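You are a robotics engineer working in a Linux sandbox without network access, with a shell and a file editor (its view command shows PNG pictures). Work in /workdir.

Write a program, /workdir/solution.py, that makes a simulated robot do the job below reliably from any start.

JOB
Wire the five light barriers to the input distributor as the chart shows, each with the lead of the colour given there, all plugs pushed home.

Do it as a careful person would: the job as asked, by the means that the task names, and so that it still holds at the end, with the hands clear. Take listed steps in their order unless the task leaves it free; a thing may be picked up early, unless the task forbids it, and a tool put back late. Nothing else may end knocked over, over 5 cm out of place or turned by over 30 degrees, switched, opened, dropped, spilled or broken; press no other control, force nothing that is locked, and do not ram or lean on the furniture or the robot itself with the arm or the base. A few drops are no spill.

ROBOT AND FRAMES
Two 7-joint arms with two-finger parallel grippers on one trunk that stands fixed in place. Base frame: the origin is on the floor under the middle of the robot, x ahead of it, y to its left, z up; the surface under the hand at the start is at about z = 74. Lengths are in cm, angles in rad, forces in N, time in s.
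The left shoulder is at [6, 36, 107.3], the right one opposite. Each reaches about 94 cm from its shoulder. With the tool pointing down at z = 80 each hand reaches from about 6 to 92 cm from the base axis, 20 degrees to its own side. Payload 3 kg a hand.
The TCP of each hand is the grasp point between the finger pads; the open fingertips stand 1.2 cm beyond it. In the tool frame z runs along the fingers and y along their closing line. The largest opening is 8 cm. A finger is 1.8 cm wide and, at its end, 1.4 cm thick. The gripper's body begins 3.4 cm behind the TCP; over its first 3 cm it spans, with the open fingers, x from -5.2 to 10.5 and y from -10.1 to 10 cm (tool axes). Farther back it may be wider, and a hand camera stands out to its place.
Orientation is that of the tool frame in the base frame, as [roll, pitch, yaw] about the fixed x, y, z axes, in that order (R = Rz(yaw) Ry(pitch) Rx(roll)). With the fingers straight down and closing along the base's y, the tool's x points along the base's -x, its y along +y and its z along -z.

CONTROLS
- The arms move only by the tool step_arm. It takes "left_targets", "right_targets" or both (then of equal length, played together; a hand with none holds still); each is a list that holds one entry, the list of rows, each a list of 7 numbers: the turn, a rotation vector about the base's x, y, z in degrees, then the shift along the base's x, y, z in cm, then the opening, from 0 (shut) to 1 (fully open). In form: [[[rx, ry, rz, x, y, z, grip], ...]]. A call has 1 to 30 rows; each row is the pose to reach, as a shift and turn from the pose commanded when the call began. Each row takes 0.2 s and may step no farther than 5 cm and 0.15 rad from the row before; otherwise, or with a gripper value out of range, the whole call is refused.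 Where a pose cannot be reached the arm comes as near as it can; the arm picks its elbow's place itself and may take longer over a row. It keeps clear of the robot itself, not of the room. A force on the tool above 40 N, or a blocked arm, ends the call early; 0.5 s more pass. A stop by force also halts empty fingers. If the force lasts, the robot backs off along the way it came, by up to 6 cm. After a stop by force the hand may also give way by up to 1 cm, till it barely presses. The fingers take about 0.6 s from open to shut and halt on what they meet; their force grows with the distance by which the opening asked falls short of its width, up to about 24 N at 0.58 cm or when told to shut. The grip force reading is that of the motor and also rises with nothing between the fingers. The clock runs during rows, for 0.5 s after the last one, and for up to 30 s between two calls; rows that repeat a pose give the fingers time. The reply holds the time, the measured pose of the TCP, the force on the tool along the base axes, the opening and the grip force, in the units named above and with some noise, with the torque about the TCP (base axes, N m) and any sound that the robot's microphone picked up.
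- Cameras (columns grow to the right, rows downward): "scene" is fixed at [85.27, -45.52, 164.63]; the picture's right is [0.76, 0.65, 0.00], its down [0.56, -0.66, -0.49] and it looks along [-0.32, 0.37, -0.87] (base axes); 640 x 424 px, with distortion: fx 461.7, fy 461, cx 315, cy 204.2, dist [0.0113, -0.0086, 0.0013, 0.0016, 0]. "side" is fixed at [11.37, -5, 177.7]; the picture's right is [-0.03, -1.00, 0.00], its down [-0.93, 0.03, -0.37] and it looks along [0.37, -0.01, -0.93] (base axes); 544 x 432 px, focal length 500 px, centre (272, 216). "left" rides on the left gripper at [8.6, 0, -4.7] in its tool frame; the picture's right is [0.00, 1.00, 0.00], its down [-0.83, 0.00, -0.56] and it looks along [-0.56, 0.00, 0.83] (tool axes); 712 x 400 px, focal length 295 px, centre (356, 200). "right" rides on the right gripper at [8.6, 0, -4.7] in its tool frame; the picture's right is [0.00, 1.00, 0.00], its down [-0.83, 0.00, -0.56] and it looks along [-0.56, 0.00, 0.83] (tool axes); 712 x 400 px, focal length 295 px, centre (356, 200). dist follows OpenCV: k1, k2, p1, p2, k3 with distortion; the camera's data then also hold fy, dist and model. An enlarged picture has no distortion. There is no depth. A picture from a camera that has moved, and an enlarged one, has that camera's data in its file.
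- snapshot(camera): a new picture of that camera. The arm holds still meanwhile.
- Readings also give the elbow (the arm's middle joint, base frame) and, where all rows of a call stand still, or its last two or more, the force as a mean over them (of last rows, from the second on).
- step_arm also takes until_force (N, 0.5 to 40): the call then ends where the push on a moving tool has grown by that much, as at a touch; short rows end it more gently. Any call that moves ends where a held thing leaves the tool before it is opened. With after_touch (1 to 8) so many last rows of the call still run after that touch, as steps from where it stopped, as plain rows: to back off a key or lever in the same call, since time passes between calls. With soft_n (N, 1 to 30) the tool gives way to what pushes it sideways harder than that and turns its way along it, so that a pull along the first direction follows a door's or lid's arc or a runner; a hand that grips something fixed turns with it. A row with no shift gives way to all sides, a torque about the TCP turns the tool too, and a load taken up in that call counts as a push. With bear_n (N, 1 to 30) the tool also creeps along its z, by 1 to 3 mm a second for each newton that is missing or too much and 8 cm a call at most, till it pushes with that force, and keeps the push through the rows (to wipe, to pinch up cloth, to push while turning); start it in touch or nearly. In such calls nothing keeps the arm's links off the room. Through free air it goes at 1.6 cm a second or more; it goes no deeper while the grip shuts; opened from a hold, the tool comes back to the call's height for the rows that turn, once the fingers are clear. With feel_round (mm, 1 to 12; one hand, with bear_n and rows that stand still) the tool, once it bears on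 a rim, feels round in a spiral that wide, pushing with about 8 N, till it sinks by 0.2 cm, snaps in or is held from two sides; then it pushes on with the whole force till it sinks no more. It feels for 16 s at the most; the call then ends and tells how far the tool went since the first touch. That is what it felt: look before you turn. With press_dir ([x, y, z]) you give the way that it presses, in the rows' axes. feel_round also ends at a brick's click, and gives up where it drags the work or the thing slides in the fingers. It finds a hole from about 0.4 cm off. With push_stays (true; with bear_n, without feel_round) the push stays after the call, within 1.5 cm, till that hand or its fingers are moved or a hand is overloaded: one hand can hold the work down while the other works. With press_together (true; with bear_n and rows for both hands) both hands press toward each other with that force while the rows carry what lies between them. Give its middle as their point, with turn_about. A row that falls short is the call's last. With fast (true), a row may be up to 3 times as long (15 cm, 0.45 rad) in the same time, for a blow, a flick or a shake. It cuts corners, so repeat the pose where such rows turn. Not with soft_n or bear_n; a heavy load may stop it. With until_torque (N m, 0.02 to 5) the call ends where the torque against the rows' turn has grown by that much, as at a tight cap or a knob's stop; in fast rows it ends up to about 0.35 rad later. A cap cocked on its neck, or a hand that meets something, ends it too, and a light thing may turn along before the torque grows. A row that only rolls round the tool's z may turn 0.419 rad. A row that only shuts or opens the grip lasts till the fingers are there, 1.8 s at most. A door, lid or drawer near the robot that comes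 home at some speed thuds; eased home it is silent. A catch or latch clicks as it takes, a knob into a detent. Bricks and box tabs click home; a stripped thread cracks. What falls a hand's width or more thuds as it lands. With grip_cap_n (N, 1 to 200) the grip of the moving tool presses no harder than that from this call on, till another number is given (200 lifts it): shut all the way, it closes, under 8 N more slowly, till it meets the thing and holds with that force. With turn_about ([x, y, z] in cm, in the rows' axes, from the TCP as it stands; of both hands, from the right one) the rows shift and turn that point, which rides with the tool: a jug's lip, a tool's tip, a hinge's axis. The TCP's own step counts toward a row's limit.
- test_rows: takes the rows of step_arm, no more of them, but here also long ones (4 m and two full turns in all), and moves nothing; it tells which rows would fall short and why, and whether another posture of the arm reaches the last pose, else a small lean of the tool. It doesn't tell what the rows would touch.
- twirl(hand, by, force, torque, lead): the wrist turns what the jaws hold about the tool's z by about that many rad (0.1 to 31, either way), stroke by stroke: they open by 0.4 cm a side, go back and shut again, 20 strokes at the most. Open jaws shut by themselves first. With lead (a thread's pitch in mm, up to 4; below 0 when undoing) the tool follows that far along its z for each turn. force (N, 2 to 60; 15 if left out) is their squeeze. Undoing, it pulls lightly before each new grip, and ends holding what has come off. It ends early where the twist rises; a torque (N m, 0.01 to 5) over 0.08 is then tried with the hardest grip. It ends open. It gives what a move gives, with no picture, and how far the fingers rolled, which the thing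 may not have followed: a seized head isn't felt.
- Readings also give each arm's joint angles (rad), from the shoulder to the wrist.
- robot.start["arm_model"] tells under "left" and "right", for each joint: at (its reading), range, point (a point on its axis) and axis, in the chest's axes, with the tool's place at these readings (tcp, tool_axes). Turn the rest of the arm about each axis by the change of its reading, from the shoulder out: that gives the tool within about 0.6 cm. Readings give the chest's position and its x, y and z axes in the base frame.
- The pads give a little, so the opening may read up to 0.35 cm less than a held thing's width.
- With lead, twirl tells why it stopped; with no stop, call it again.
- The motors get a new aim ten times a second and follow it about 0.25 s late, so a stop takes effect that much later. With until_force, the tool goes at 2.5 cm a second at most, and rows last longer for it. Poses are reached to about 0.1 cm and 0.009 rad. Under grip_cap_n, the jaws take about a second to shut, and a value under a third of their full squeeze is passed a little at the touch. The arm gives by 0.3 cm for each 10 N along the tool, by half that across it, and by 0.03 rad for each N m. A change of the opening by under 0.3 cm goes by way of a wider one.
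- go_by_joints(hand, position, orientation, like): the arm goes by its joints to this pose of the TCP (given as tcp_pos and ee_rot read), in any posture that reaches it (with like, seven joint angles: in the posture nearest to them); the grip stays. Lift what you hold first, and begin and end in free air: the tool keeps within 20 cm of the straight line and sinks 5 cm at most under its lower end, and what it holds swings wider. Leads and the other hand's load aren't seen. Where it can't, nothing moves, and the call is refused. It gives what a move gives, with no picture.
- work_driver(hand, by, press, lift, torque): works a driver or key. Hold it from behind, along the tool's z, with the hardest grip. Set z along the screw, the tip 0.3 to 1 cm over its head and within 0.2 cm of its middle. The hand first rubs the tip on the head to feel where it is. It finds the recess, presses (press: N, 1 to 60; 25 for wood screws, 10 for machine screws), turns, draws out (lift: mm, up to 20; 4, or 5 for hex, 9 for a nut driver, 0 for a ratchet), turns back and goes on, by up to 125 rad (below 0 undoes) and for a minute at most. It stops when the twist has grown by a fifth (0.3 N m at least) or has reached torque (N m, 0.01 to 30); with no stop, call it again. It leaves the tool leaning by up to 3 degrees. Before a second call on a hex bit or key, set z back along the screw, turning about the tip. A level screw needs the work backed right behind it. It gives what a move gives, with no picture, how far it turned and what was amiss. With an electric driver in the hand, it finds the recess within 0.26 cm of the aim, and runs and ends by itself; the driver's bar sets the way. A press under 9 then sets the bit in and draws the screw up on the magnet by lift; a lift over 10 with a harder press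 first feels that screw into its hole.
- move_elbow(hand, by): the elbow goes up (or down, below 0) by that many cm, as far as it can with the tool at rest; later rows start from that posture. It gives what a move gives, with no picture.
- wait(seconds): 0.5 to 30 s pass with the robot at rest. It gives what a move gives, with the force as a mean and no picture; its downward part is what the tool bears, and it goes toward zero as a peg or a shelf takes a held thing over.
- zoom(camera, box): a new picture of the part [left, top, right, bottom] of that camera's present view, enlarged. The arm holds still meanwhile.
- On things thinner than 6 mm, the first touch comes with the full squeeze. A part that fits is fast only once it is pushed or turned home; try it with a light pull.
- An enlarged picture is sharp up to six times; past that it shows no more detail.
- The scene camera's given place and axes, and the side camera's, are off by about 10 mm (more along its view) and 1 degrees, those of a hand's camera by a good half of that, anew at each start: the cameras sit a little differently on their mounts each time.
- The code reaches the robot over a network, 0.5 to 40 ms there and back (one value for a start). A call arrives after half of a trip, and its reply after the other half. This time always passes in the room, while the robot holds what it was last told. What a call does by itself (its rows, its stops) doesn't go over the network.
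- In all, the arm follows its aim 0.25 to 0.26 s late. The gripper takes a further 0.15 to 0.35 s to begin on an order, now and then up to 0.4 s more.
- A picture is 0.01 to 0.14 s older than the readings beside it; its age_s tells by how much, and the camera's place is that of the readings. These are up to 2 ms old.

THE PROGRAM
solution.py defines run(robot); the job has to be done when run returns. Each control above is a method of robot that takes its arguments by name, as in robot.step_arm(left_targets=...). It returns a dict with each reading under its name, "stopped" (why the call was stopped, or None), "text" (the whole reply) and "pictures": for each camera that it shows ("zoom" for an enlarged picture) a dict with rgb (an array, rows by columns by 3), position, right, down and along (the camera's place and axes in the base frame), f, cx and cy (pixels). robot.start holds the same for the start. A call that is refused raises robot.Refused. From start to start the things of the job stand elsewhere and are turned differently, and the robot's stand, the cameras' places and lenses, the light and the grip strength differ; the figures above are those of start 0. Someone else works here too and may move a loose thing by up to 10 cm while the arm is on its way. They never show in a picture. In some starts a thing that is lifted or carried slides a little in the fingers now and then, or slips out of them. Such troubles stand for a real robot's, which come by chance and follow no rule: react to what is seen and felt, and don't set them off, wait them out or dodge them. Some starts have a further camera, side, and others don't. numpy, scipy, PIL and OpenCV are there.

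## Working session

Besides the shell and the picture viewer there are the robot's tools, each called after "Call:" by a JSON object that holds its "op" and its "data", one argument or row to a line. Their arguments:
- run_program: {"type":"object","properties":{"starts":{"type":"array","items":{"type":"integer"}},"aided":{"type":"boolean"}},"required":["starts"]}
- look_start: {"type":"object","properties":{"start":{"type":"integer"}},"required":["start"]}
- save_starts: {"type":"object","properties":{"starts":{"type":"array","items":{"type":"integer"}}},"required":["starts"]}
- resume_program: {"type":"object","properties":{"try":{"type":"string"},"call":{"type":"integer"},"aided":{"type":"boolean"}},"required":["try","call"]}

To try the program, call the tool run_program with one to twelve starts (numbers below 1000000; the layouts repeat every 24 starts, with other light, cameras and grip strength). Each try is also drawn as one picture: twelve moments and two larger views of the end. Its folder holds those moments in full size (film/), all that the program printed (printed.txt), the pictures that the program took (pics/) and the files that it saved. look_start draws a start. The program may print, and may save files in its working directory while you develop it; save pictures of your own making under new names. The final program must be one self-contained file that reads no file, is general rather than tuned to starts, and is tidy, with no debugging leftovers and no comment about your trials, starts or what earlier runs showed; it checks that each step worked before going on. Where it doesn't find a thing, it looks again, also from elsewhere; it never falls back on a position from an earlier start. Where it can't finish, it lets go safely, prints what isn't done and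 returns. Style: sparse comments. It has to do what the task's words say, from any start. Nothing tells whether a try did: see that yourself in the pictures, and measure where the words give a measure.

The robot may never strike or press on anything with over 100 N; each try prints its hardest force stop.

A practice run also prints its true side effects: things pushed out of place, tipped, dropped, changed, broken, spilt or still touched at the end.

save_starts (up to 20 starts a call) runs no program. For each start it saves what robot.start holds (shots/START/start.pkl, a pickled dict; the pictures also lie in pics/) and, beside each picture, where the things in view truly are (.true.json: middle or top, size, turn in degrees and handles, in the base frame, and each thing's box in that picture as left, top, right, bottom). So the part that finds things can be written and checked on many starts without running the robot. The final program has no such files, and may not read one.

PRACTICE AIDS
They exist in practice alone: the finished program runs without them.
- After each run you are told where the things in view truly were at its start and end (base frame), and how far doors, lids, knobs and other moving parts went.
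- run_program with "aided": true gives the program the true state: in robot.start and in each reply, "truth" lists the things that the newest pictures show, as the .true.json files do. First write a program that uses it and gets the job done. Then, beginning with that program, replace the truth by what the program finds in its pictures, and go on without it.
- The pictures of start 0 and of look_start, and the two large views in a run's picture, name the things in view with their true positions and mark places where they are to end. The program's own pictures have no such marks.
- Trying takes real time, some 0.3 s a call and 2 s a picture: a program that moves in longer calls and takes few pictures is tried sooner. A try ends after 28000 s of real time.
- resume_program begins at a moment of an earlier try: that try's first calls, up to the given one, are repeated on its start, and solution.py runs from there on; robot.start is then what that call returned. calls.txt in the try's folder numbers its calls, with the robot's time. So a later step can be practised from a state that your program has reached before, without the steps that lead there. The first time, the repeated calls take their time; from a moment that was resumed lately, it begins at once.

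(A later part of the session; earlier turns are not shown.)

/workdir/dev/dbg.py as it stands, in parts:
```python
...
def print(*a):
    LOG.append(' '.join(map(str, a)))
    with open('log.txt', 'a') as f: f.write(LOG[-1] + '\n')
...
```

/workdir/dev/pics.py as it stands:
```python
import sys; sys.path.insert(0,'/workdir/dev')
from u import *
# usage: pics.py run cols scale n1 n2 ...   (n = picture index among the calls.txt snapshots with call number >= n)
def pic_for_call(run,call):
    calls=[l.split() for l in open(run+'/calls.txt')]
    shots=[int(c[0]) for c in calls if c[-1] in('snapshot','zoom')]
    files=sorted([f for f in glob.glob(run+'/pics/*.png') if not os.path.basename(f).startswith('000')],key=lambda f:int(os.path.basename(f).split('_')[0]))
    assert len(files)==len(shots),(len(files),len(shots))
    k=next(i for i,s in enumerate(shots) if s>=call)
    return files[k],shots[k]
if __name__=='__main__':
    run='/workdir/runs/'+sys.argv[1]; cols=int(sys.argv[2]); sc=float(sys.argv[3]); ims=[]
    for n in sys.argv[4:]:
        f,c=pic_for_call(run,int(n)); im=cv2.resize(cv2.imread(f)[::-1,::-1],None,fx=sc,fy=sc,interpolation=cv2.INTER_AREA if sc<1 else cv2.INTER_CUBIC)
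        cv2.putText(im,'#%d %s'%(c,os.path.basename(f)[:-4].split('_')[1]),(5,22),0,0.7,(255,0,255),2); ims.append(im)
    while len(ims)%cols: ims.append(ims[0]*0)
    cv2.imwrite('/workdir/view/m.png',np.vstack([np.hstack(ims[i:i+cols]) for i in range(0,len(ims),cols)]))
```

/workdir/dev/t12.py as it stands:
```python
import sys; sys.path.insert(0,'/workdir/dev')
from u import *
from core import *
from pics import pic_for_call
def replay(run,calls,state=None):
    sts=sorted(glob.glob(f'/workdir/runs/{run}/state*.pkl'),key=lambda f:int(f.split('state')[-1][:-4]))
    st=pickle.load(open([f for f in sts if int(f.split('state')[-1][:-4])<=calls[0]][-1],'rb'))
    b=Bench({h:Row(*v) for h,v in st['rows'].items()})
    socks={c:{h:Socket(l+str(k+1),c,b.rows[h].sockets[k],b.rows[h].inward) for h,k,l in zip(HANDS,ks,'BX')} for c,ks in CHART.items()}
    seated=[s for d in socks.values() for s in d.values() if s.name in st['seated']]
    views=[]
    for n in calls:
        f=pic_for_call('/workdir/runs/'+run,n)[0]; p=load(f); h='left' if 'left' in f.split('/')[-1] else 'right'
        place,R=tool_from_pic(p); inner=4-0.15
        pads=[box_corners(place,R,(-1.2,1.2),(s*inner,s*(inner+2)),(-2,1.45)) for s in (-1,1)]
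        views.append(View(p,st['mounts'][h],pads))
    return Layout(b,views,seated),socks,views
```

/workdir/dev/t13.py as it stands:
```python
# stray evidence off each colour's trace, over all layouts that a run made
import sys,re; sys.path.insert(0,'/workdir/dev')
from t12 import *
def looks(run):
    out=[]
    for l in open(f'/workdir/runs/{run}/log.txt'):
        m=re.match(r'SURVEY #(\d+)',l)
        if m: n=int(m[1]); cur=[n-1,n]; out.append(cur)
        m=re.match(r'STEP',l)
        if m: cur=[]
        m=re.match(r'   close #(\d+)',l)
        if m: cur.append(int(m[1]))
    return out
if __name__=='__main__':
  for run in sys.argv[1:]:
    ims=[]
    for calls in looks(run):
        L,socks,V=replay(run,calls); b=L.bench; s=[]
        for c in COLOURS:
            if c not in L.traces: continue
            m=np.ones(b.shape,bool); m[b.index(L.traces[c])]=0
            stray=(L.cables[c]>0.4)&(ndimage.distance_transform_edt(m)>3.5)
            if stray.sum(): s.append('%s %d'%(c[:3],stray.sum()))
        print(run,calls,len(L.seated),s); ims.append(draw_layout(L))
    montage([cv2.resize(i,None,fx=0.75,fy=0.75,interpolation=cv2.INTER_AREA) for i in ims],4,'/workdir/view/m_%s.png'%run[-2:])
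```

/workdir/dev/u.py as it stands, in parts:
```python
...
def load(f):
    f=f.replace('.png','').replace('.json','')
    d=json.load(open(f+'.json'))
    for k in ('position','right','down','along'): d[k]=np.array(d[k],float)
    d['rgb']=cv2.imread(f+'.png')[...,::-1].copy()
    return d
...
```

```bash
cd /workdir; cat dev/track.py; python3 dev/track.py 018_start38 left 2>&1 | head -120
```

```text
import pickle,sys,numpy as np
np.set_printoptions(precision=2,suppress=True,linewidth=200)
T=pickle.load(open('/workdir/runs/%s/track.pkl'%sys.argv[1],'rb'))
for h in sys.argv[2].split(','):
    last=None
    for n,name,t,d in T:
        q,e,p,r=d[h]
        if len(sys.argv)>3 and not int(sys.argv[3])<=n<=int(sys.argv[4]): continue
        if last is None or np.abs(np.array(q)-last).max()>0.08:
            print(h[0],n,name[:8],'q',np.array(q),'elbow',np.round(e),'tcp',np.round(p),'yaw %.0f'%((np.degrees(r[2]))%360-180)); last=np.array(q)
l 1 step_arm q [ 0.47 -0.18  0.03  2.48 -0.18  0.64  0.64] elbow [  8.  35. 140.] tcp [ 50.  13. 102.] yaw -0
l 5 step_arm q [ 0.51  0.22  0.07  2.23 -0.35  0.5   0.88] elbow [ 19.  28. 136.] tcp [55.  4. 94.] yaw 0
l 8 step_arm q [ 0.54  0.53  0.03  1.78 -0.19  0.77  1.19] elbow [ 26.  24. 130.] tcp [63.  1. 91.] yaw 28
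l 11 step_arm q [ 0.54  0.71  0.07  1.44 -0.3   1.17  0.75] elbow [ 28.  22. 126.] tcp [65.  0. 90.] yaw 0
l 14 step_arm q [ 0.22  0.44  0.26  1.98 -0.17  0.61  0.08] elbow [ 26.  30. 133.] tcp [63.  7. 91.] yaw -28
l 17 step_arm q [0.12 0.56 0.31 1.78 0.18 0.79 0.27] elbow [ 29.  31. 130.] tcp [66.  7. 90.] yaw 0
l 20 step_arm q [ 0.52  0.5   0.    1.97 -0.29  0.46  0.76] elbow [ 26.  25. 131.] tcp [64.  4. 88.] yaw 0
l 25 step_arm q [ 0.51  0.04  0.06  1.86 -0.2   0.98  0.66] elbow [ 14.  31. 139.] tcp [ 60.   5. 116.] yaw 0
l 29 step_arm q [ 0.46 -0.06  0.01  2.09  0.08  1.26  0.44] elbow [ 12.  33. 139.] tcp [ 50.  12. 108.] yaw -0
l 32 step_arm q [ 0.33  0.64 -0.04  1.63  0.12  1.18  0.23] elbow [ 30.  28. 128.] tcp [65. 16. 87.] yaw -0
l 35 step_arm q [ 0.68  0.46 -0.31  2.14  0.26  0.58  1.6 ] elbow [ 24.  25. 132.] tcp [59. 16. 84.] yaw 81
l 38 step_arm q [ 0.64  0.59 -0.26  2.12  0.31  0.46  1.57] elbow [ 27.  23. 129.] tcp [59. 16. 78.] yaw 82
l 44 step_arm q [ 0.68  0.45 -0.31  2.15  0.25  0.58  1.61] elbow [ 24.  25. 132.] tcp [59. 16. 84.] yaw 81
l 46 step_arm q [ 0.61  0.57 -0.25  2.17  0.32  0.45  1.55] elbow [ 26.  24. 130.] tcp [58. 18. 78.] yaw 83
l 50 step_arm q [ 0.71  0.3  -0.37  2.24  0.18  0.62  1.66] elbow [ 21.  27. 135.] tcp [57. 18. 88.] yaw 83
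l 51 go_by_jo q [ 0.36  0.28 -0.02  2.24  0.01  0.61  1.77] elbow [ 22.  31. 135.] tcp [57. 18. 88.] yaw 82
l 53 step_arm q [ 0.34 -0.06  0.12  2.08  0.09  1.27  0.43] elbow [ 12.  33. 139.] tcp [ 50.  12. 108.] yaw 0
l 56 step_arm q [0.24 0.85 0.05 1.27 0.04 1.32 0.26] elbow [ 34.  29. 122.] tcp [71. 16. 87.] yaw -0
l 59 step_arm q [ 0.23 -0.37  0.07  2.49  0.03  1.03  0.29] elbow [  2.  36. 140.] tcp [ 46.  23. 106.] yaw 0
l 76 step_arm q [ 0.51  1.    0.19  1.   -0.04  1.31  0.64] elbow [ 32.  19. 118.] tcp [65. -9. 88.] yaw -0
l 79 step_arm q [ 0.7   0.72 -0.02  1.64  0.02  0.79  1.65] elbow [ 27.  19. 126.] tcp [59. -8. 84.] yaw 56
l 82 step_arm q [ 0.7   0.83 -0.02  1.61  0.03  0.69  1.64] elbow [ 28.  18. 123.] tcp [60. -7. 78.] yaw 56
l 88 step_arm q [ 0.71  0.71 -0.03  1.63  0.03  0.8   1.64] elbow [ 27.  19. 126.] tcp [60. -7. 84.] yaw 56
l 90 step_arm q [ 0.67  0.27 -0.21  2.28  0.1   0.6   1.98] elbow [ 20.  27. 136.] tcp [54. 12. 88.] yaw 91
l 91 step_arm q [ 0.58  0.5  -0.15  2.28  0.2   0.37  1.85] elbow [ 25.  25. 131.] tcp [54. 15. 78.] yaw 91
l 98 step_arm q [ 0.69  0.24 -0.28  2.33  0.13  0.58  1.91] elbow [ 19.  28. 136.] tcp [54. 16. 88.] yaw 91
l 101 step_arm q [ 0.65 -0.06 -0.18  2.09  0.07  1.27  0.45] elbow [ 12.  34. 139.] tcp [ 50.  12. 108.] yaw 0
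l 104 step_arm q [ 0.57 -0.38 -0.25  2.49 -0.11  1.02  0.39] elbow [  3.  40. 140.] tcp [ 46.  23. 106.] yaw -0
l 120 go_by_jo q [ 0.3  -0.38 -0.    2.49  0.    1.03  0.3 ] elbow [  2.  37. 140.] tcp [ 46.  23. 106.] yaw -0
l 121 step_arm q [ 0.61  0.97  0.16  1.05 -0.05  1.23  0.73] elbow [ 30.  17. 118.] tcp [ 63. -14.  88.] yaw -0
l 124 step_arm q [ 0.83  0.67 -0.08  1.72  0.07  0.76  1.94] elbow [ 24.  17. 127.] tcp [ 55. -10.  84.] yaw 70
l 127 step_arm q [ 0.82  0.8  -0.07  1.68  0.09  0.66  1.91] elbow [ 26.  16. 124.] tcp [ 55. -10.  78.] yaw 69
l 133 step_arm q [ 0.88  0.67 -0.14  1.72  0.13  0.75  1.89] elbow [ 23.  17. 127.] tcp [ 55. -10.  84.] yaw 69
l 134 step_arm q [ 0.79  0.11 -0.31  2.5   0.07  0.54  1.91] elbow [ 16.  30. 138.] tcp [48. 15. 88.] yaw 86
l 135 step_arm q [ 0.66  0.41 -0.19  2.5   0.28  0.26  1.71] elbow [ 23.  25. 133.] tcp [48. 18. 77.] yaw 86
l 146 step_arm q [ 0.75  0.1  -0.33  2.53  0.07  0.53  1.86] elbow [ 16.  31. 138.] tcp [48. 17. 88.] yaw 86
l 149 step_arm q [ 0.76 -0.07 -0.29  2.1   0.07  1.26  0.45] elbow [ 11.  34. 139.] tcp [ 50.  13. 108.] yaw 0
l 152 go_by_jo q [ 0.51 -0.07 -0.05  2.1   0.08  1.26  0.44] elbow [ 11.  34. 139.] tcp [ 50.  13. 108.] yaw 0
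l 153 step_arm q [ 0.42  0.08 -0.13  2.09  0.1   1.27  0.25] elbow [ 16.  32. 138.] tcp [ 53.  20. 101.] yaw 0
l 156 step_arm q [0.58 0.02 0.04 2.17 0.05 1.02 0.59] elbow [ 13.  31. 139.] tcp [ 48.   5. 102.] yaw -0
l 159 step_arm q [ 0.38  0.83 -0.02  1.31  0.13  1.29  0.31] elbow [ 33.  26. 123.] tcp [69. 10. 87.] yaw -0
l 162 step_arm q [ 0.56  0.55 -0.11  1.93  0.1   0.67  0.75] elbow [ 27.  24. 130.] tcp [62.  9. 84.] yaw 21
l 165 step_arm q [ 0.55  0.69 -0.1   1.9   0.12  0.56  0.74] elbow [ 29.  23. 126.] tcp [62.  9. 78.] yaw 21
l 172 step_arm q [ 0.55  0.56 -0.11  1.93  0.09  0.67  0.75] elbow [ 27.  25. 130.] tcp [62.  9. 84.] yaw 21
l 173 step_arm q [ 0.6   0.59 -0.34  1.91  0.29  0.69  1.59] elbow [ 27.  24. 129.] tcp [66. 19. 84.] yaw 86
l 174 step_arm q [ 0.51  0.72 -0.29  1.89  0.35  0.59  1.49] elbow [ 31.  25. 126.] tcp [67. 23. 78.] yaw 86
l 178 step_arm q [ 0.56  0.5  -0.36  1.94  0.26  0.75  1.53] elbow [ 26.  27. 131.] tcp [67. 23. 88.] yaw 85
l 179 go_by_jo q [ 0.21  0.47 -0.    1.94  0.01  0.73  1.7 ] elbow [ 27.  32. 132.] tcp [67. 23. 88.] yaw 85
l 181 step_arm q [ 0.21 -0.07  0.24  2.09  0.1   1.26  0.42] elbow [ 11.  33. 140.] tcp [ 50.  12. 108.] yaw 0
l 184 go_by_jo q [ 0.45 -0.06  0.02  2.09  0.08  1.26  0.43] elbow [ 12.  33. 140.] tcp [ 50.  12. 108.] yaw -0
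l 185 step_arm q [ 0.35  0.08 -0.07  2.09  0.1   1.28  0.25] elbow [ 16.  33. 138.] tcp [ 53.  20. 101.] yaw 0
l 188 step_arm q [ 0.24  0.83 -0.08  1.3   0.12  1.32  0.13] elbow [ 34.  30. 122.] tcp [73. 23. 87.] yaw 0
l 191 step_arm q [ 0.56  0.6  -0.36  1.9   0.31  0.7   1.44] elbow [ 28.  26. 129.] tcp [68. 23. 84.] yaw 82
l 194 step_arm q [ 0.52  0.72 -0.3   1.89  0.36  0.59  1.4 ] elbow [ 30.  25. 126.] tcp [67. 23. 77.] yaw 82
l 201 step_arm q [ 0.56  0.59 -0.35  1.91  0.31  0.69  1.44] elbow [ 28.  26. 129.] tcp [67. 23. 84.] yaw 82
l 202 go_by_jo q [ 0.21  0.56  0.01  1.91 -0.01  0.67  1.64] elbow [ 29.  31. 129.] tcp [67. 23. 84.] yaw 82
l 203 step_arm q [ 0.37  0.02  0.14  2.41 -0.01  0.71  1.67] elbow [ 14.  32. 139.] tcp [49. 12. 94.] yaw 66
l 204 step_arm q [ 0.21 -0.29 -0.01  2.78 -0.    0.65  1.63] elbow [  5.  36. 140.] tcp [43. 28. 94.] yaw 82
l 205 step_arm q [ 0.2  -0.17  0.    2.8  -0.    0.51  1.63] elbow [  9.  36. 140.] tcp [43. 28. 90.] yaw 82
l 218 step_arm q [ 0.27  0.39  0.04  2.06 -0.02  0.68  1.78] elbow [ 25.  30. 133.] tcp [63. 18. 88.] yaw 84
l 219 step_arm q [ 0.24  0.61  0.02  2.05 -0.02  0.48  1.72] elbow [ 30.  30. 128.] tcp [63. 21. 77.] yaw 83
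l 227 step_arm q [0.24 0.38 0.01 2.08 0.   0.68 1.71] elbow [ 25.  31. 133.] tcp [63. 22. 88.] yaw 84
l 231 step_arm q [ 0.24 -0.06  0.22  2.09  0.09  1.27  0.43] elbow [ 11.  33. 139.] tcp [ 50.  12. 108.] yaw 0
l 234 go_by_jo q [ 0.48 -0.06 -0.02  2.09  0.07  1.27  0.44] elbow [ 12.  33. 139.] tcp [ 50.  13. 108.] yaw 0
l 235 step_arm q [ 0.39  0.07 -0.1   2.09  0.1   1.28  0.24] elbow [ 16.  33. 138.] tcp [ 53.  20. 101.] yaw -0
l 238 step_arm q [ 0.38 -0.36 -0.07  2.49 -0.03  1.02  0.33] elbow [  3.  38. 140.] tcp [ 46.  23. 106.] yaw 0
l 258 step_arm q [ 0.45 -0.06  0.02  2.08  0.08  1.27  0.43] elbow [ 12.  33. 139.] tcp [ 50.  12. 108.] yaw -0
l 261 step_arm q [ 0.36 -0.38 -0.05  2.5  -0.02  1.02  0.32] elbow [  2.  38. 140.] tcp [ 46.  23. 106.] yaw 0
l 283 step_arm q [ 0.43 -0.06  0.03  2.09  0.09  1.28  0.43] elbow [ 12.  33. 139.] tcp [ 50.  12. 108.] yaw 0
l 286 step_arm q [ 0.35 -0.38 -0.04  2.5  -0.02  1.02  0.32] elbow [  3.  38. 140.] tcp [ 46.  23. 106.] yaw -0
l 310 step_arm q [ 0.42 -0.05  0.05  2.09  0.09  1.27  0.43] elbow [ 12.  33. 139.] tcp [ 50.  12. 108.] yaw 0
l 313 step_arm q [ 0.3   0.43 -0.01  2.    0.11  1.01  0.22] elbow [ 26.  30. 133.] tcp [58. 19. 87.] yaw -0
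l 316 step_arm q [ 0.56  0.24 -0.18  2.46  0.1   0.45  1.77] elbow [ 20.  29. 136.] tcp [51. 19. 84.] yaw 85
l 319 step_arm q [ 0.52  0.42 -0.13  2.44  0.18  0.29  1.71] elbow [ 24.  27. 133.] tcp [51. 19. 78.] yaw 85
l 325 step_arm q [ 0.58  0.25 -0.19  2.46  0.11  0.45  1.77] elbow [ 20.  29. 136.] tcp [51. 18. 84.] yaw 85
l 326 step_arm q [ 0.47  0.47  0.11  2.08 -0.09  0.6   0.64] elbow [ 25.  26. 132.] tcp [55.  4. 84.] yaw 0
l 327 step_arm q [ 0.43  0.75  0.09  1.74 -0.09  0.66  0.56] elbow [ 31.  24. 125.] tcp [64.  4. 79.] yaw -0
l 330 step_arm q [ 0.41  0.79  0.08  1.66 -0.09  0.69  0.55] elbow [ 32.  24. 124.] tcp [66.  4. 79.] yaw -0
l 333 step_arm q [ 0.4   0.66  0.1   1.62 -0.07  0.87  0.52] elbow [ 29.  25. 127.] tcp [67.  4. 88.] yaw -0
l 335 step_arm q [ 0.33 -0.06  0.14  2.09  0.09  1.27  0.43] elbow [ 12.  33. 140.] tcp [ 50.  12. 108.] yaw 0
l 338 step_arm q [0.39 0.52 0.18 1.86 0.09 1.04 0.5 ] elbow [ 27.  26. 131.] tcp [54.  3. 87.] yaw 0
l 341 step_arm q [ 0.1   0.35  0.55  2.26 -0.41  0.59 -1.73] elbow [ 23.  30. 134.] tcp [49.  3. 87.] yaw -154
l 342 step_arm q [-0.01  0.43  0.64  2.27 -0.48  0.57 -2.29] elbow [ 25.  31. 133.] tcp [48.  3. 84.] yaw 171
l 345 step_arm q [ 0.09  0.6   0.51  2.21 -0.63  0.48 -2.19] elbow [ 29.  30. 129.] tcp [48.  3. 78.] yaw 172
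l 351 step_arm q [-0.01  0.44  0.65  2.27 -0.5   0.57 -2.27] elbow [ 25.  31. 133.] tcp [48.  3. 84.] yaw 172
l 352 go_by_jo q [ 0.62  0.35  0.04  2.29 -0.02  0.5  -2.6 ] elbow [ 21.  25. 134.] tcp [48.  3. 84.] yaw 172
l 353 step_arm q [ 0.95  0.39 -0.46  2.27  0.34  0.54 -0.39] elbow [ 20.  23. 133.] tcp [54. 12. 84.] yaw -35
l 354 step_arm q [ 1.    0.43 -0.55  2.24  0.43  0.56  0.11] elbow [ 20.  22. 133.] tcp [55. 14. 84.] yaw -1
l 355 go_by_jo q [0.41 0.36 0.01 2.26 0.01 0.52 0.4 ] elbow [ 23.  28. 134.] tcp [55. 14. 84.] yaw -1
l 356 step_arm q [ 0.38  0.64 -0.01  1.94  0.01  0.56  0.36] elbow [ 30.  27. 128.] tcp [64. 14. 79.] yaw -0
l 360 step_arm q [ 0.36  0.7  -0.01  1.83  0.01  0.61  0.35] elbow [ 31.  27. 126.] tcp [66. 14. 79.] yaw 0
l 363 step_arm q [0.33 0.55 0.01 1.8  0.02 0.79 0.32] elbow [ 28.  28. 130.] tcp [68. 14. 88.] yaw -0
l 364 step_arm q [ 0.39 -0.05  0.07  2.08  0.08  1.27  0.43] elbow [ 12.  33. 139.] tcp [ 50.  12. 108.] yaw 0
l 367 step_arm q [ 0.31 -0.38 -0.01  2.5   0.    1.02  0.3 ] elbow [  2.  37. 140.] tcp [ 46.  23. 106.] yaw -0
l 390 step_arm q [ 0.38 -0.07  0.09  2.1   0.09  1.27  0.43] elbow [ 11.  33. 139.] tcp [ 50.  12. 108.] yaw 0
l 393 step_arm q [0.35 0.54 0.08 1.8  0.1  1.09 0.36] elbow [ 28.  27. 130.] tcp [59. 10. 87.] yaw -0
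l 396 step_arm q [ 0.02  0.35  0.45  2.25 -0.42  0.55 -1.95] elbow [ 23.  32. 134.] tcp [55. 11. 87.] yaw -157
l 397 step_arm q [-0.17  0.45  0.64  2.27 -0.49  0.56 -3.02] elbow [ 26.  35. 133.] tcp [53. 11. 84.] yaw 139
l 400 step_arm q [-0.08  0.56  0.53  2.23 -0.62  0.49 -2.93] elbow [ 29.  34. 130.] tcp [52. 10. 79.] yaw 139
l 401 step_arm q [-0.24  0.35  0.73  2.28 -0.4   0.64 -3.08] elbow [ 23.  35. 135.] tcp [53. 11. 88.] yaw 139
l 402 go_by_jo q [ 0.41  0.26  0.08  2.29 -0.04  0.6  -3.33] elbow [ 21.  29. 136.] tcp [52. 11. 88.] yaw 139
l 403 step_arm q [ 0.74  0.47 -0.29  1.81  0.17  0.89 -0.75] elbow [ 23.  23. 132.] tcp [63.  6. 93.] yaw -64
l 404 step_arm q [ 0.85  0.64 -0.47  1.54  0.32  1.05  0.29] elbow [ 25.  20. 129.] tcp [68.  4. 95.] yaw -0
l 407 go_by_jo q [ 0.44  0.58  0.04  1.55 -0.03  1.01  0.48] elbow [ 28.  26. 129.] tcp [68.  4. 95.] yaw -0
l 408 step_arm q [ 0.4  -0.06  0.07  2.08  0.09  1.28  0.43] elbow [ 12.  33. 139.] tcp [ 50.  12. 108.] yaw -0
l 411 step_arm q [0.36 0.53 0.06 1.81 0.1  1.09 0.36] elbow [ 28.  27. 130.] tcp [59. 10. 87.] yaw -0
l 414 step_arm q [ 0.05  0.34  0.43  2.27 -0.41  0.54 -1.93] elbow [ 23.  32. 135.] tcp [54. 11. 87.] yaw -157
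l 415 step_arm q [-0.17  0.43  0.64  2.27 -0.49  0.57 -3.  ] elbow [ 26.  35. 133.] tcp [52. 11. 84.] yaw 140
l 418 step_arm q [-0.07  0.58  0.51  2.22 -0.6   0.49 -2.93] elbow [ 30.  34. 130.] tcp [53. 10. 78.] yaw 140
l 419 step_arm q [-0.23  0.35  0.72  2.26 -0.37  0.65 -3.08] elbow [ 23.  35. 135.] tcp [53. 10. 88.] yaw 140
l 420 go_by_jo q [ 0.45  0.26  0.06  2.27 -0.02  0.62 -3.33] elbow [ 20.  28. 136.] tcp [53. 10. 88.] yaw 140
l 421 step_arm q [ 0.8   0.48 -0.36  1.8   0.21  0.89 -0.76] elbow [ 23.  22. 132.] tcp [64.  6. 93.] yaw -64
l 422 step_arm q [ 0.89  0.65 -0.53  1.53  0.36  1.06  0.28] elbow [ 25.  19. 128.] tcp [68.  4. 95.] yaw -0
l 425 go_by_jo q [ 0.43  0.58  0.06  1.54 -0.04  1.02  0.5 ] elbow [ 28.  25. 129.] tcp [68.  4. 95.] yaw -0
l 426 step_arm q [ 0.38 -0.07  0.08  2.09  0.09  1.27  0.43] elbow [ 12.  33. 140.] tcp [ 50.  12. 108.] yaw -0
l 429 step_arm q [0.35 0.55 0.07 1.8  0.1  1.08 0.35] elbow [ 28.  27. 130.] tcp [59. 11. 87.] yaw -0
l 432 step_arm q [ 0.35  0.34  0.14  2.31 -0.1   0.5  -0.12] elbow [ 23.  29. 134.] tcp [52. 11. 84.] yaw -40
l 435 step_arm q [ 0.38  0.51  0.11  2.26 -0.15  0.38 -0.08] elbow [ 26.  27. 131.] tcp [52. 10. 78.] yaw -40
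l 439 step_arm q [ 0.34  0.35  0.15  2.29 -0.11  0.51 -0.12] elbow [ 23.  29. 134.] tcp [52. 11. 84.] yaw -40
l 440 step_arm q [ 0.39  0.38  0.3   2.27 -0.22  0.53 -0.46] elbow [ 22.  27. 134.] tcp [47.  1. 84.] yaw -75
```

```bash
cd /workdir; cut -c1-260 runs/018_start38/log.txt | head -120; python3 - <<'E'
import pickle,glob
s=pickle.load(open(glob.glob('/workdir/shots/*/start.pkl')[0],'rb'))
for j in s['arm_model']['left'].items(): print(j)
E
```

```text
SURVEY #31 t=23 bla(-19,-27,-99|0.70) bla(-11,26,81|0.67) blu(-18,33,84|0.85) blu(-23,-20,-96|0.83) gre(-1,34,86|0.78) gre(-5,-19,-97|0.76) red(-14,-26,-119|0.81) red(-5,26,88|0.80) yel(-3,15,86|0.83) yel(-8,-37,-103|0.81) 
   close #34 (-11.0 25.8 0.7) from (-11.0 25.3 19.6)
STEP 3.0 black/left/lay  (-10.9 25.9 0.7) s3.7 k0 p0 r0 d0.68 c0.0 to (-12.0 27.8 1.5) 83
SURVEY #55 t=65 bla(-12,28,82|0.68) bla(-19,-25,-98|0.62) blu(-18,33,84|0.84) blu(-23,-20,-95|0.84) gre(-5,-19,-97|0.78) gre(-1,34,86|0.78) red(-14,-26,-119|0.82) red(-5,26,88|0.79) yel(-3,15,86|0.84) yel(-8,-37,-102|0.80) 
   close #58 (-5.3 25.8 0.7) from (-5.3 25.2 19.8)
   close #61 (-13.7 -26.0 0.7) from (-14.0 -25.8 21.0)
STEP 4.0 red/right/spread  (-13.6 -26.0 0.7) s3.5 k180 p0 r0 d0.68 c0.6 tow (-15.1 -10.6 28.0)>(-22.5 -38.0 28.0) rest (-12.2 0.4 0.7)
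   close #78 (-12.2 0.4 0.7) from (-12.2 -0.2 19.7)
   second (-10.3 2.3 0.7) yaw 76 s3.5 k-20 p0 r0 d0.68 c0.9
   #95 l ['until_force'] [53.94, 15.61, 75.61] [0.2, 0.2, 0.1] 1.4 in row 11 (left hand): the force on the tool changed by as much as  []
   lower #96 left 0.19
SURVEY #103 t=155 bla(-12,28,82|0.71) bla(-19,-25,-99|0.68) blu(-23,-20,-95|0.85) blu(-18,33,78|0.84) gre(-5,-19,-97|0.79) gre(-1,34,85|0.78) red(-16,25,90|0.83) red(-15,-28,-90|0.82) yel(-3,15,85|0.84) yel(-8,-37,-103|0.80) 
   close #106 (-8.2 -37.4 0.7) from (-8.4 -37.3 21.0)
STEP 6.3 yellow/right/spread  (-8.1 -37.5 0.7) s3.5 k0 p0 r0 d0.68 c0.1 tow (-16.1 -14.2 36.0)>(-25.5 -36.0 36.0) rest (-12.0 -4.7 0.7)
   lower #113 left -0.13
   close #123 (-12.0 -4.7 0.7) from (-14.8 -5.3 19.7)
   second (-15.0 0.3 0.7) yaw 70 s4.3 k0 p0 r0 d0.68 c0.6
   lower #131 left -0.15
   #143 l ['until_force'] [47.91, 17.57, 75.59] [0.3, -0.4, 1.2] 1.33 in row 10 (left hand): the force on the tool changed by as much as  []
   lower #144 left 0.24
SURVEY #158 t=250 bla(-19,-25,-97|0.68) blu(-18,33,84|0.87) blu(-23,-20,-97|0.87) gre(-8,19,32|0.83) gre(-7,-20,-43|0.80) red(-19,1,-63|0.83) red(-15,30,148|0.82) yel(-26,-25,-94|0.86) yel(-22,28,87|0.85) MISSING ['black']
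   close #161 (-7.5 18.8 0.7) from (-7.5 18.1 19.8)
STEP 3.5 green/left/lay  (-7.6 18.8 0.7) s3.7 k-10 p0 r0 d0.68 c0.4 to (-3.0 32.3 1.5) 86
SURVEY #187 t=305 bla(-19,-25,-96|0.69) bla(-12,27,96|0.47) blu(-18,33,85|0.86) blu(-23,-20,-96|0.85) gre(-3,32,83|0.82) gre(-7,-19,-77|0.79) red(-19,1,-59|0.84) red(-15,30,147|0.80) yel(-22,28,133|0.85) yel(-25,-18,-112|0.84) 
   close #190 (-2.9 32.4 0.7) from (-4.0 31.7 19.8)
STEP 5.7 green/left/spread  (-2.9 32.4 0.7) s3.5 k0 p0 r0 d0.68 c0.1 tow (-21.4 21.9 20.0)>(-27.0 38.0 20.0) rest (-12.3 -4.5 0.7)
   close #208 (-12.3 -4.5 0.7) from (-12.8 -4.3 20.9)
   second (-16.0 -7.6 0.7) yaw -49 s3.5 k0 p0 r0 d0.96 c1.5
SURVEY #237 t=393 bla(-19,-25,-96|0.69) bla(-12,27,95|0.47) blu(-18,33,84|0.87) blu(-23,-20,-97|0.85) gre(-7,31,82|0.84) gre(-13,-22,-97|0.80) red(-19,1,-61|0.82) red(-15,30,148|0.80) yel(-22,27,128|0.86) yel(-25,-18,-119|0.84) 
   close #240 (-24.2 15.9 0.2) from (-24.4 16.0 21.0)
STEP 11.3 red/right/pull  (-24.2 16.3 0.2) s0.0 k180 p0 r0 d1.03 c0.1 tow (-19.9 -7.6 4.0)>(-21.0 -16.0 4.0) rest (-19.5 -4.8 0.7)
   #254 r ['until_force'] [48.9, -25.72, 75.96] [0.1, 0.3, 2.4] 0.3 in row 11 (right hand): the force on the tool changed by as much as []
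   lower #255 left 0.41
SURVEY #260 t=444 bla(-12,28,83|0.70) bla(-18,-25,-111|0.65) blu(-24,-20,-99|0.86) blu(-18,33,84|0.83) gre(-13,-22,-98|0.81) gre(-7,31,81|0.78) red(-17,21,116|0.81) red(-19,-13,118|0.79) yel(-26,-18,-147|0.84) yel(-22,12,176|0.82) 
   close #263 (-23.8 -20.2 0.7) from (-24.0 -20.2 20.9)
STEP 7.7 blue/right/lay  (-23.8 -20.2 0.7) s3.7 k32 p-5 r0 d0.68 c1.5 to (-24.0 -23.2 1.5) -96
SURVEY #285 t=486 bla(-12,28,84|0.71) bla(-18,-25,-110|0.65) blu(-24,-23,-94|0.86) blu(-19,29,81|0.85) gre(-7,31,81|0.81) gre(-13,-22,-98|0.79) red(-17,21,120|0.83) red(-19,-12,105|0.80) yel(-27,-18,-153|0.84) yel(-22,12,178|0.82) 
   close #288 (-23.9 -23.5 0.7) from (-24.3 -23.3 21.0)
STEP 15.6 blue/right/seat X1 (-23.9 -23.4 0.7) s3.7 k0 p0 r0 d0.68 c0.0
   push #307 True sank 1.23 off [-0.22 -0.1   0.13] w 1.38 pitch 0.0
SURVEY #312 t=535 bla(-12,28,83|0.71) bla(-18,-25,-111|0.64) blu(-19,28,85|0.85) gre(-7,31,81|0.79) gre(-13,-22,-99|0.79) red(-17,21,121|0.81) red(-19,-12,105|0.79) yel(-27,-18,-153|0.83) yel(-22,12,177|0.81) 
   close #315 (-19.1 28.4 0.7) from (-19.1 27.8 19.9)
STEP 15.5 blue/left/seat B3 (-19.1 28.4 0.7) s3.7 k0 p0 r0 d0.68 c0.0
   push #331 True sank 1.22 off [-0.3   0.09  0.01] w 1.41 pitch 0.0
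SURVEY #337 t=584 bla(-18,-25,-110|0.68) bla(-12,28,83|0.68) gre(-7,31,81|0.79) gre(-13,-22,-98|0.78) red(-17,21,121|0.82) red(-19,-13,105|0.80) yel(-27,-18,-153|0.84) yel(-22,13,170|0.83) 
   close #340 (-22.5 12.8 0.7) from (-22.4 12.2 19.8)
STEP 16.3 yellow/left/seat B1 (-22.4 12.8 0.7) s3.7 k0 p0 r0 d0.68 c1.2
   push #361 True sank 1.16 off [-0.04  0.09  0.06] w 1.38 pitch 0.0
SURVEY #366 t=641 bla(-12,28,83|0.69) bla(-18,-25,-110|0.65) gre(-14,-21,-89|0.82) gre(-8,31,80|0.79) red(-17,21,130|0.82) red(-19,-10,107|0.79) yel(-23,-20,-117|0.84) 
   close #369 (-19.2 -10.3 0.7) from (-19.4 -10.3 20.8)
STEP 18.2 red/right/seat X5 (-19.2 -10.3 0.7) s3.7 k0 p0 r0 d0.96 c1.4
   push #387 True sank 1.34 off [ 0.27 -0.22  0.21] w 1.34 pitch 0.0
SURVEY #392 t=694 bla(-12,28,84|0.70) bla(-18,-25,-110|0.65) gre(-14,-21,-88|0.81) gre(-8,31,80|0.79) red(-18,20,140|0.80) yel(-23,-20,-116|0.83) 
   close #395 (-17.6 20.2 0.7) from (-17.7 19.7 19.7)
STEP 11.1 red/left/seat B4 (-17.6 20.2 0.7) s3.7 k0 p0 r0 d0.68 c2.1
   #400 l [] [52.47, 10.47, 78.64] [-1.0, 0.3, 0.1] 2.38 in row 2 (left hand): the arm was blocked; the commanded pose is no ['the left forearm leant on something, up to 26 N']
Trying again: stopped in row 2 (left hand): the arm was blocked; the commanded pose is now the measured one.
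   #401 l [] [52.51, 10.66, 87.77] [0.4, -0.3, 0.0] 2.38  ['the left forearm leant on something, up to 18 N']
GAPS #406 B1 0.05 B3 0.01 X1 -0.07 X5 -0.11 | least q 0.65
SURVEY #410 t=728 bla(-12,28,83|0.72) bla(-18,-25,-110|0.64) gre(-14,-21,-89|0.81) gre(-8,31,80|0.80) red(-18,20,140|0.82) yel(-23,-20,-116|0.84) 
   close #413 (-17.6 20.2 0.7) from (-17.6 19.8 19.7)
STEP 11.0 red/left/seat B4 (-17.7 20.1 0.7) s3.7 k0 p0 r0 d0.68 c2.0
   #418 l [] [52.53, 10.23, 78.11] [-0.8, -0.7, 1.0] 2.35 in row 2 (left hand): the arm was blocked; the commanded pose is no ['the left forearm leant on something, up to 13 N']
Trying again: stopped in row 2 (left hand): the arm was blocked; the commanded pose is now the measured one.
   #419 l [] [52.72, 10.23, 88.06] [-0.1, -0.4, 0.6] 2.35  ['the left forearm leant on something, up to 10 N']
GAPS #424 B1 0.05 B3 0.03 X1 -0.07 X5 -0.11 | least q 0.66
SURVEY #428 t=763 bla(-12,28,83|0.71) bla(-18,-25,-109|0.64) gre(-14,-21,-88|0.82) gre(-8,31,80|0.80) red(-18,20,140|0.80) yel(-23,-20,-116|0.84) 
   close #431 (-17.6 20.2 0.7) from (-17.6 19.5 19.9)
STEP 8.7 red/left/lay  (-17.6 20.2 0.7) s3.5 k180 p0 r0 d0.68 c0.6 to (-24.0 14.5 1.5) -76
SURVEY #449 t=805 bla(-12,28,83|0.69) bla(-18,-25,-110|0.64) gre(-14,-21,-88|0.81) gre(-8,31,81|0.81) red(-24,15,117|0.81) yel(-23,-20,-115|0.84) 
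   close #452 (-22.5 -20.2 0.7) from (-22.9 -20.1 21.0)
STEP 16.3 yellow/right/seat X2 (-22.5 -20.1 0.7) s3.7 k10 p0 r0 d0.68 c0.6
   push #467 True sank 1.06 off [ 0.03 -0.12  0.03] w 1.37 pitch 0.0
SURVEY #472 t=856 bla(-12,28,83|0.70) bla(-18,-25,-109|0.64) gre(-14,-21,-83|0.79) gre(-7,31,75|0.78) red(-24,15,119|0.81) 
   close #475 (-18.3 -24.7 0.7) from (-18.7 -24.6 20.9)
STEP 15.4 black/right/seat X3 (-18.2 -24.7 0.7) s3.7 k0 p0 r0 d0.68 c0.1
   push #495 True sank 1.32 off [-0.15 -0.18  0.17] w 1.37 pitch 0.0
SURVEY #500 t=910 bla(-12,27,81|0.69) gre(-7,31,75|0.79) gre(-14,-21,-84|0.79) red(-24,15,119|0.81) 
   close #503 (-12.3 27.1 0.7) from (-12.2 26.6 19.8)
STEP 13.7 black/left/seat B5 (-12.2 27.2 0.7) s3.7 k0 p0 r-4 d0.68 c0.3
   push #523 True sank 1.21 off [-0.19  0.05  0.04] w 1.38 pitch 0.0
SURVEY #528 t=966 gre(-14,-21,-83|0.79) gre(-7,31,74|0.78) red(-25,13,97|0.80) 
   close #531 (-13.7 -21.3 0.7) from (-14.1 -21.3 21.0)
STEP 14.0 green/right/seat X4 (-13.7 -21.3 0.7) s3.7 k0 p0 r4 d0.68 c0.2
   push #548 True sank 1.29 off [-0.23 -0.17  0.09] w 1.38 pitch 0.0
SURVEY #553 t=1012 gre(-8,28,67|0.80) red(-25,13,97|0.81) 
   close #556 (-8.5 27.7 0.7) from (-8.5 27.0 19.7)
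STEP 14.7 green/left/seat B2 (-8.5 27.7 0.7) s4.1 k-32 p-9 r0 d0.68 c2.0
   push #574 True sank 1.12 off [-0.1   0.03  0.08] w 1.39 pitch -9.0
SURVEY #579 t=1059 red(-25,13,98|0.79) 
   close #582 (-25.0 12.6 0.7) from (-24.9 12.1 19.9)
STEP 9.8 red/left/seat B4 (-25.0 12.6 0.7) s3.7 k-32 p0 r0 d0.68 c1.3
   push #600 True sank 1.30 off [-0.4   0.08 -0.02] w 1.39 pitch 0.0
GAPS #605 B1 0.05 B2 -0.01 B3 0.07 B4 0.01 B5 0.01 X2 0.05 X4 -0.05 X1 -0.11 X5 -0.03 X3 -0.05 | least q 0.55
All ten plugs are home.
('at', [0.12147, 0.13875, 0.09582, 1.87623, -0.01466, 1.12713, 0.22235])
('range', [[-2.86234, 2.86234], [-1.72788, 1.72788], [-2.86234, 2.86234], [0.10472, 3.03687], [-2.86234, 2.86234], [-0.57596, 3.12414], [-3.64774, 2.07694]])
('point', [[6.0, 36.0, 0.0], [6.0, 36.0, 0.0], [10.34, 35.47, 31.3], [18.32, 33.7, 30.16], [55.63, 25.38, 21.13], [55.63, 25.38, 21.13], [64.21, 23.44, 10.43]])
('axis', [[0.0, 0.0, -1.0], [0.1211, 0.9926, 0.0], [-0.1374, 0.0168, -0.9904], [0.2146, 0.9766, -0.0132], [-0.8809, 0.1994, 0.4292], [0.2207, 0.9753, -0.0001], [-0.0001, 0.0001, 1.0]])
('slides', [False, False, False, False, False, False, False])
('tcp', [64.21, 23.44, 0.43])
('tool_axes', [[-1.0, 0.0002, -0.0001], [0.0002, 1.0, -0.0001], [0.0001, -0.0001, -1.0]])
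```

```bash
cd /workdir; grep -h -B3 -A3 leant runs/018_start37/log.txt | cut -c1-300; python3 dev/t13.py 018_start38
```

```text
SURVEY #87 t=126 bla(-17,-24,-90|0.67) bla(-20,30,92|0.66) blu(-23,-20,-89|0.83) blu(-24,34,90|0.83) gre(-9,-20,-97|0.76) gre(-0,31,91|0.76) red(-5,18,90|0.79) red(-5,-35,-91|0.77) yel(-13,-27,-88|0.84) yel(-15,26,91|0.83) 
   close #90 (-0.0 31.1 0.8) from (-4.0 30.5 20.4)
STEP 4.0 green/left/spread  (0.0 31.2 0.8) s3.5 k180 p-12 r0 d0.68 c1.1 tow (-20.5 21.1 20.0)>(-24.0 34.0 20.0) rest (-12.2 -9.4 0.8)
   #94 l [] [65.03, 31.7, 81.75] [0.4, -0.1, 0.2] 2.36 in row 2 (left hand): the arm was blocked; the commanded pose is no ['the left forearm leant on something, up to 29 N']
Trying again: stopped in row 2 (left hand): the arm was blocked; the commanded pose is now the measured one.
   #95 l [] [64.91, 31.71, 81.84] [0.6, 0.1, 0.1] 2.36 in row 2 (left hand): the arm was blocked; the commanded pose is no ['the left forearm leant on something, up to 21 N']
GAPS #98  | least q -
SURVEY #101 t=154 bla(-20,30,94|0.68) bla(-17,-24,-90|0.63) blu(-24,34,90|0.84) blu(-23,-20,-90|0.83) gre(-9,-20,-98|0.77) gre(-0,31,90|0.75) red(-5,18,90|0.77) red(-5,-35,-91|0.77) yel(-13,-27,-88|0.83) yel(-15,27,90|0.82) 
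   close #104 (-4.7 -35.4 0.8) from (-5.1 -34.8 20.3)
018_start38 [30, 31, 34] 0 []
018_start38 [54, 55, 58, 61] 0 ['bla 75']
018_start38 [102, 103, 106] 0 ['bla 4']
018_start38 [157, 158, 161] 0 ['red 101', 'bla 25']
018_start38 [186, 187, 190] 0 ['red 75', 'bla 39']
018_start38 [236, 237, 240] 0 ['red 149', 'bla 89']
018_start38 [259, 260, 263] 0 []
018_start38 [284, 285, 288] 0 ['bla 37']
018_start38 [311, 312, 315] 1 ['blu 20', 'bla 15']
018_start38 [336, 337, 340] 2 ['blu 35', 'bla 10']
018_start38 [365, 366, 369] 3 ['yel 16', 'blu 53', 'bla 96']
018_start38 [391, 392, 395] 4 ['red 16', 'yel 38', 'blu 46', 'bla 46']
018_start38 [409, 410, 413] 4 ['red 16', 'yel 36', 'blu 40', 'bla 47']
018_start38 [427, 428, 431] 4 ['red 15', 'yel 39', 'blu 51', 'bla 46']
018_start38 [448, 449, 452] 4 ['red 28', 'yel 25', 'blu 32', 'bla 45']
018_start38 [471, 472, 475] 5 ['red 14', 'yel 58', 'blu 44', 'bla 103']
018_start38 [499, 500, 503] 6 ['red 16', 'yel 39', 'blu 20', 'bla 82']
018_start38 [527, 528, 531] 7 ['red 23', 'yel 40', 'blu 74', 'bla 321']
018_start38 [552, 553, 556] 8 ['red 19', 'yel 33', 'gre 18', 'blu 27', 'bla 107']
018_start38 [578, 579, 582] 9 ['red 15', 'yel 33', 'gre 39', 'blu 45', 'bla 119']
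```

View /workdir/view/m_38.png

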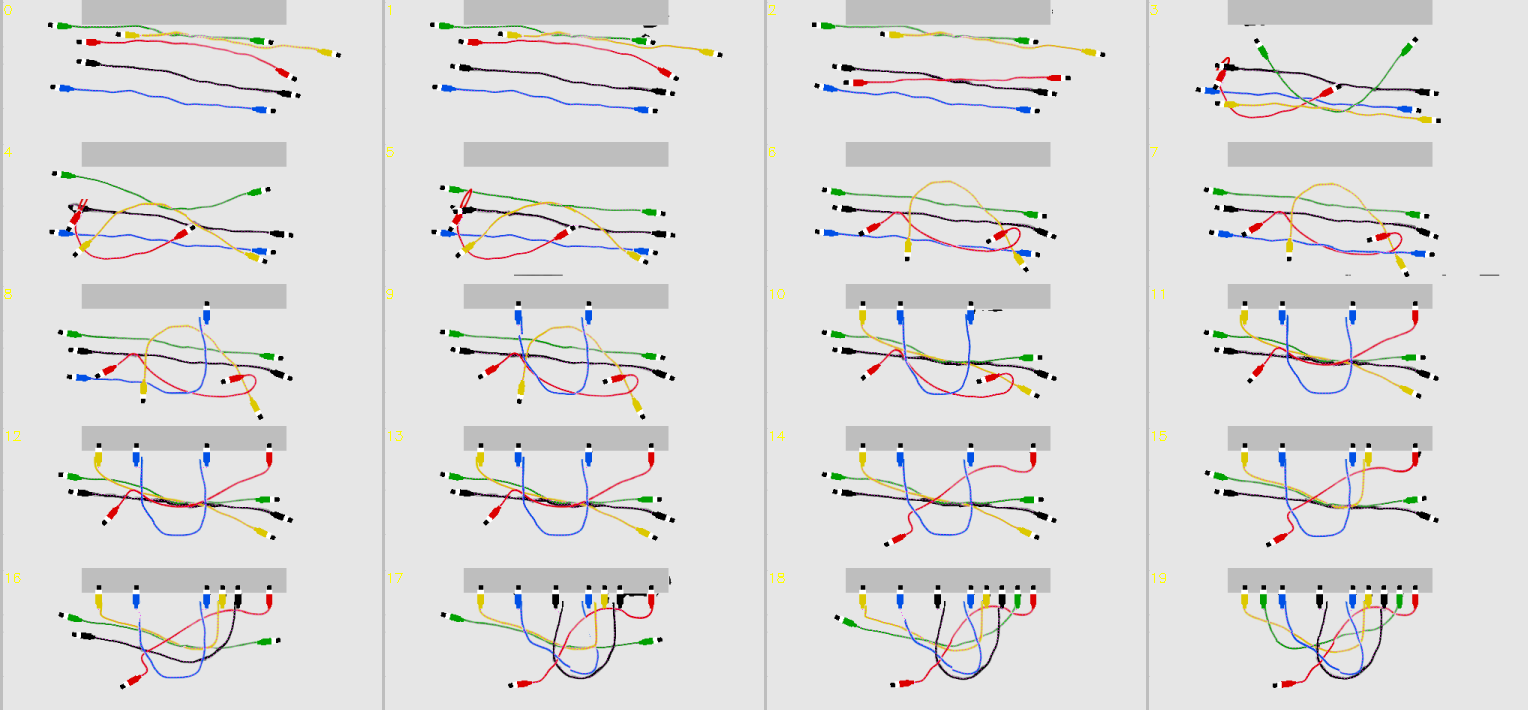

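```bash
cd /workdir; python3 dev/track.py 018_start37 left 85 100; ls runs/018_start38 runs/018_start38/film; sed -n 104,150p runs/018_start38/calls.txt | cut -c1-160
```

```text
l 85 step_arm q [ 0.18 -0.31  0.12  2.35  0.09  1.27  0.27] elbow [  4.  35. 140.] tcp [ 45.  22. 108.] yaw 0
l 88 step_arm q [0.05 0.64 0.01 1.64 0.01 1.18 0.05] elbow [ 31.  34. 128.] tcp [68. 32. 87.] yaw -0
l 91 step_arm q [-0.35  0.52  0.4   2.07  0.02  0.6  -1.59] elbow [ 28.  41. 131.] tcp [65. 31. 84.] yaw -90
l 96 step_arm q [ 0.3   0.32  0.07  1.96 -0.03  0.86  0.38] elbow [ 23.  30. 135.] tcp [63. 14. 95.] yaw -0
l 99 step_arm q [ 0.26 -0.3   0.05  2.35  0.07  1.27  0.28] elbow [  4.  36. 140.] tcp [ 45.  22. 108.] yaw -0
runs/018_start38:
calls.txt
film
film.png
log.txt
pics
printed.txt
solution.py
state028.pkl
state050.pkl
state100.pkl
state148.pkl
state178.pkl
state229.pkl
state257.pkl
state282.pkl
state309.pkl
state333.pkl
state363.pkl
state389.pkl
state401.pkl
state406.pkl
state419.pkl
state424.pkl
state445.pkl
state469.pkl
state497.pkl
state525.pkl
state550.pkl
state576.pkl
state602.pkl
track.pkl

runs/018_start38/film:
00_0s.png
01_41s.png
02_84s.png
03_131s.png
04_184s.png
05_273s.png
06_345s.png
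07_486s.png
08_672s.png
09_829s.png
10_970s.png
11_1109s.png
104 162.6 s step_arm
105 163.3 s step_arm
106 163.3 s snapshot
107 173.4 s step_arm
108 174.1 s step_arm
109 174.1 s snapshot
110 175.3 s step_arm
111 176.0 s step_arm
112 178.7 s step_arm
113 179.9 s step_arm
114 181.0 s step_arm
115 182.5 s step_arm
116 183.5 s go_by_joints
117 186.6 s step_arm
118 190.4 s step_arm
119 191.4 s step_arm
120 192.5 s go_by_joints
121 195.8 s step_arm
122 196.5 s step_arm
123 196.5 s snapshot
124 201.0 s step_arm
125 201.7 s step_arm
126 201.7 s snapshot
127 202.8 s step_arm
128 203.5 s step_arm
129 204.2 s step_arm
130 205.0 s step_arm
131 207.7 s step_arm
132 208.8 s step_arm
133 210.4 s step_arm
134 213.9 s step_arm
135 216.0 s step_arm
136 216.7 s step_arm
137 217.4 s step_arm
138 218.1 s step_arm
139 218.9 s step_arm
140 221.6 s step_arm
141 223.1 s step_arm
142 223.8 s step_arm
143 226.4 s step_arm
144 227.1 s step_arm
145 228.2 s step_arm
146 229.8 s step_arm
147 231.2 s step_arm
148 232.9 s step_arm
149 236.6 s step_arm
150 236.6 s snapshot
```

```bash
cd /workdir; python3 dev/pics.py 018_start38 2 1.0 102 103 106 109 123 126 2>&1 | tail -2; ls runs/018_start38/pics | head -50 | tr '\n' ' '
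```

```text
000_left.json 000_left.png 000_right.json 000_right.png 000_scene.json 000_scene.png 000_side.json 000_side.png 002_left.json 002_left.png 003_right.json 003_right.png 007_left.json 007_left.png 008_right.json 008_right.png 010_left.json 010_left.png 011_right.json 011_right.png 013_left.json 013_left.png 014_right.json 014_right.png 017_left.json 017_left.png 018_right.json 018_right.png 020_left.json 020_left.png 021_right.json 021_right.png 023_left.json 023_left.png 025_right.json 025_right.png 026_zoom.json 026_zoom.png 027_zoom.json 027_zoom.png 029_left.json 029_left.png 030_right.json 030_right.png 031_zoom.json 031_zoom.png 034_left.json 034_left.png 035_right.json 035_right.png 
```

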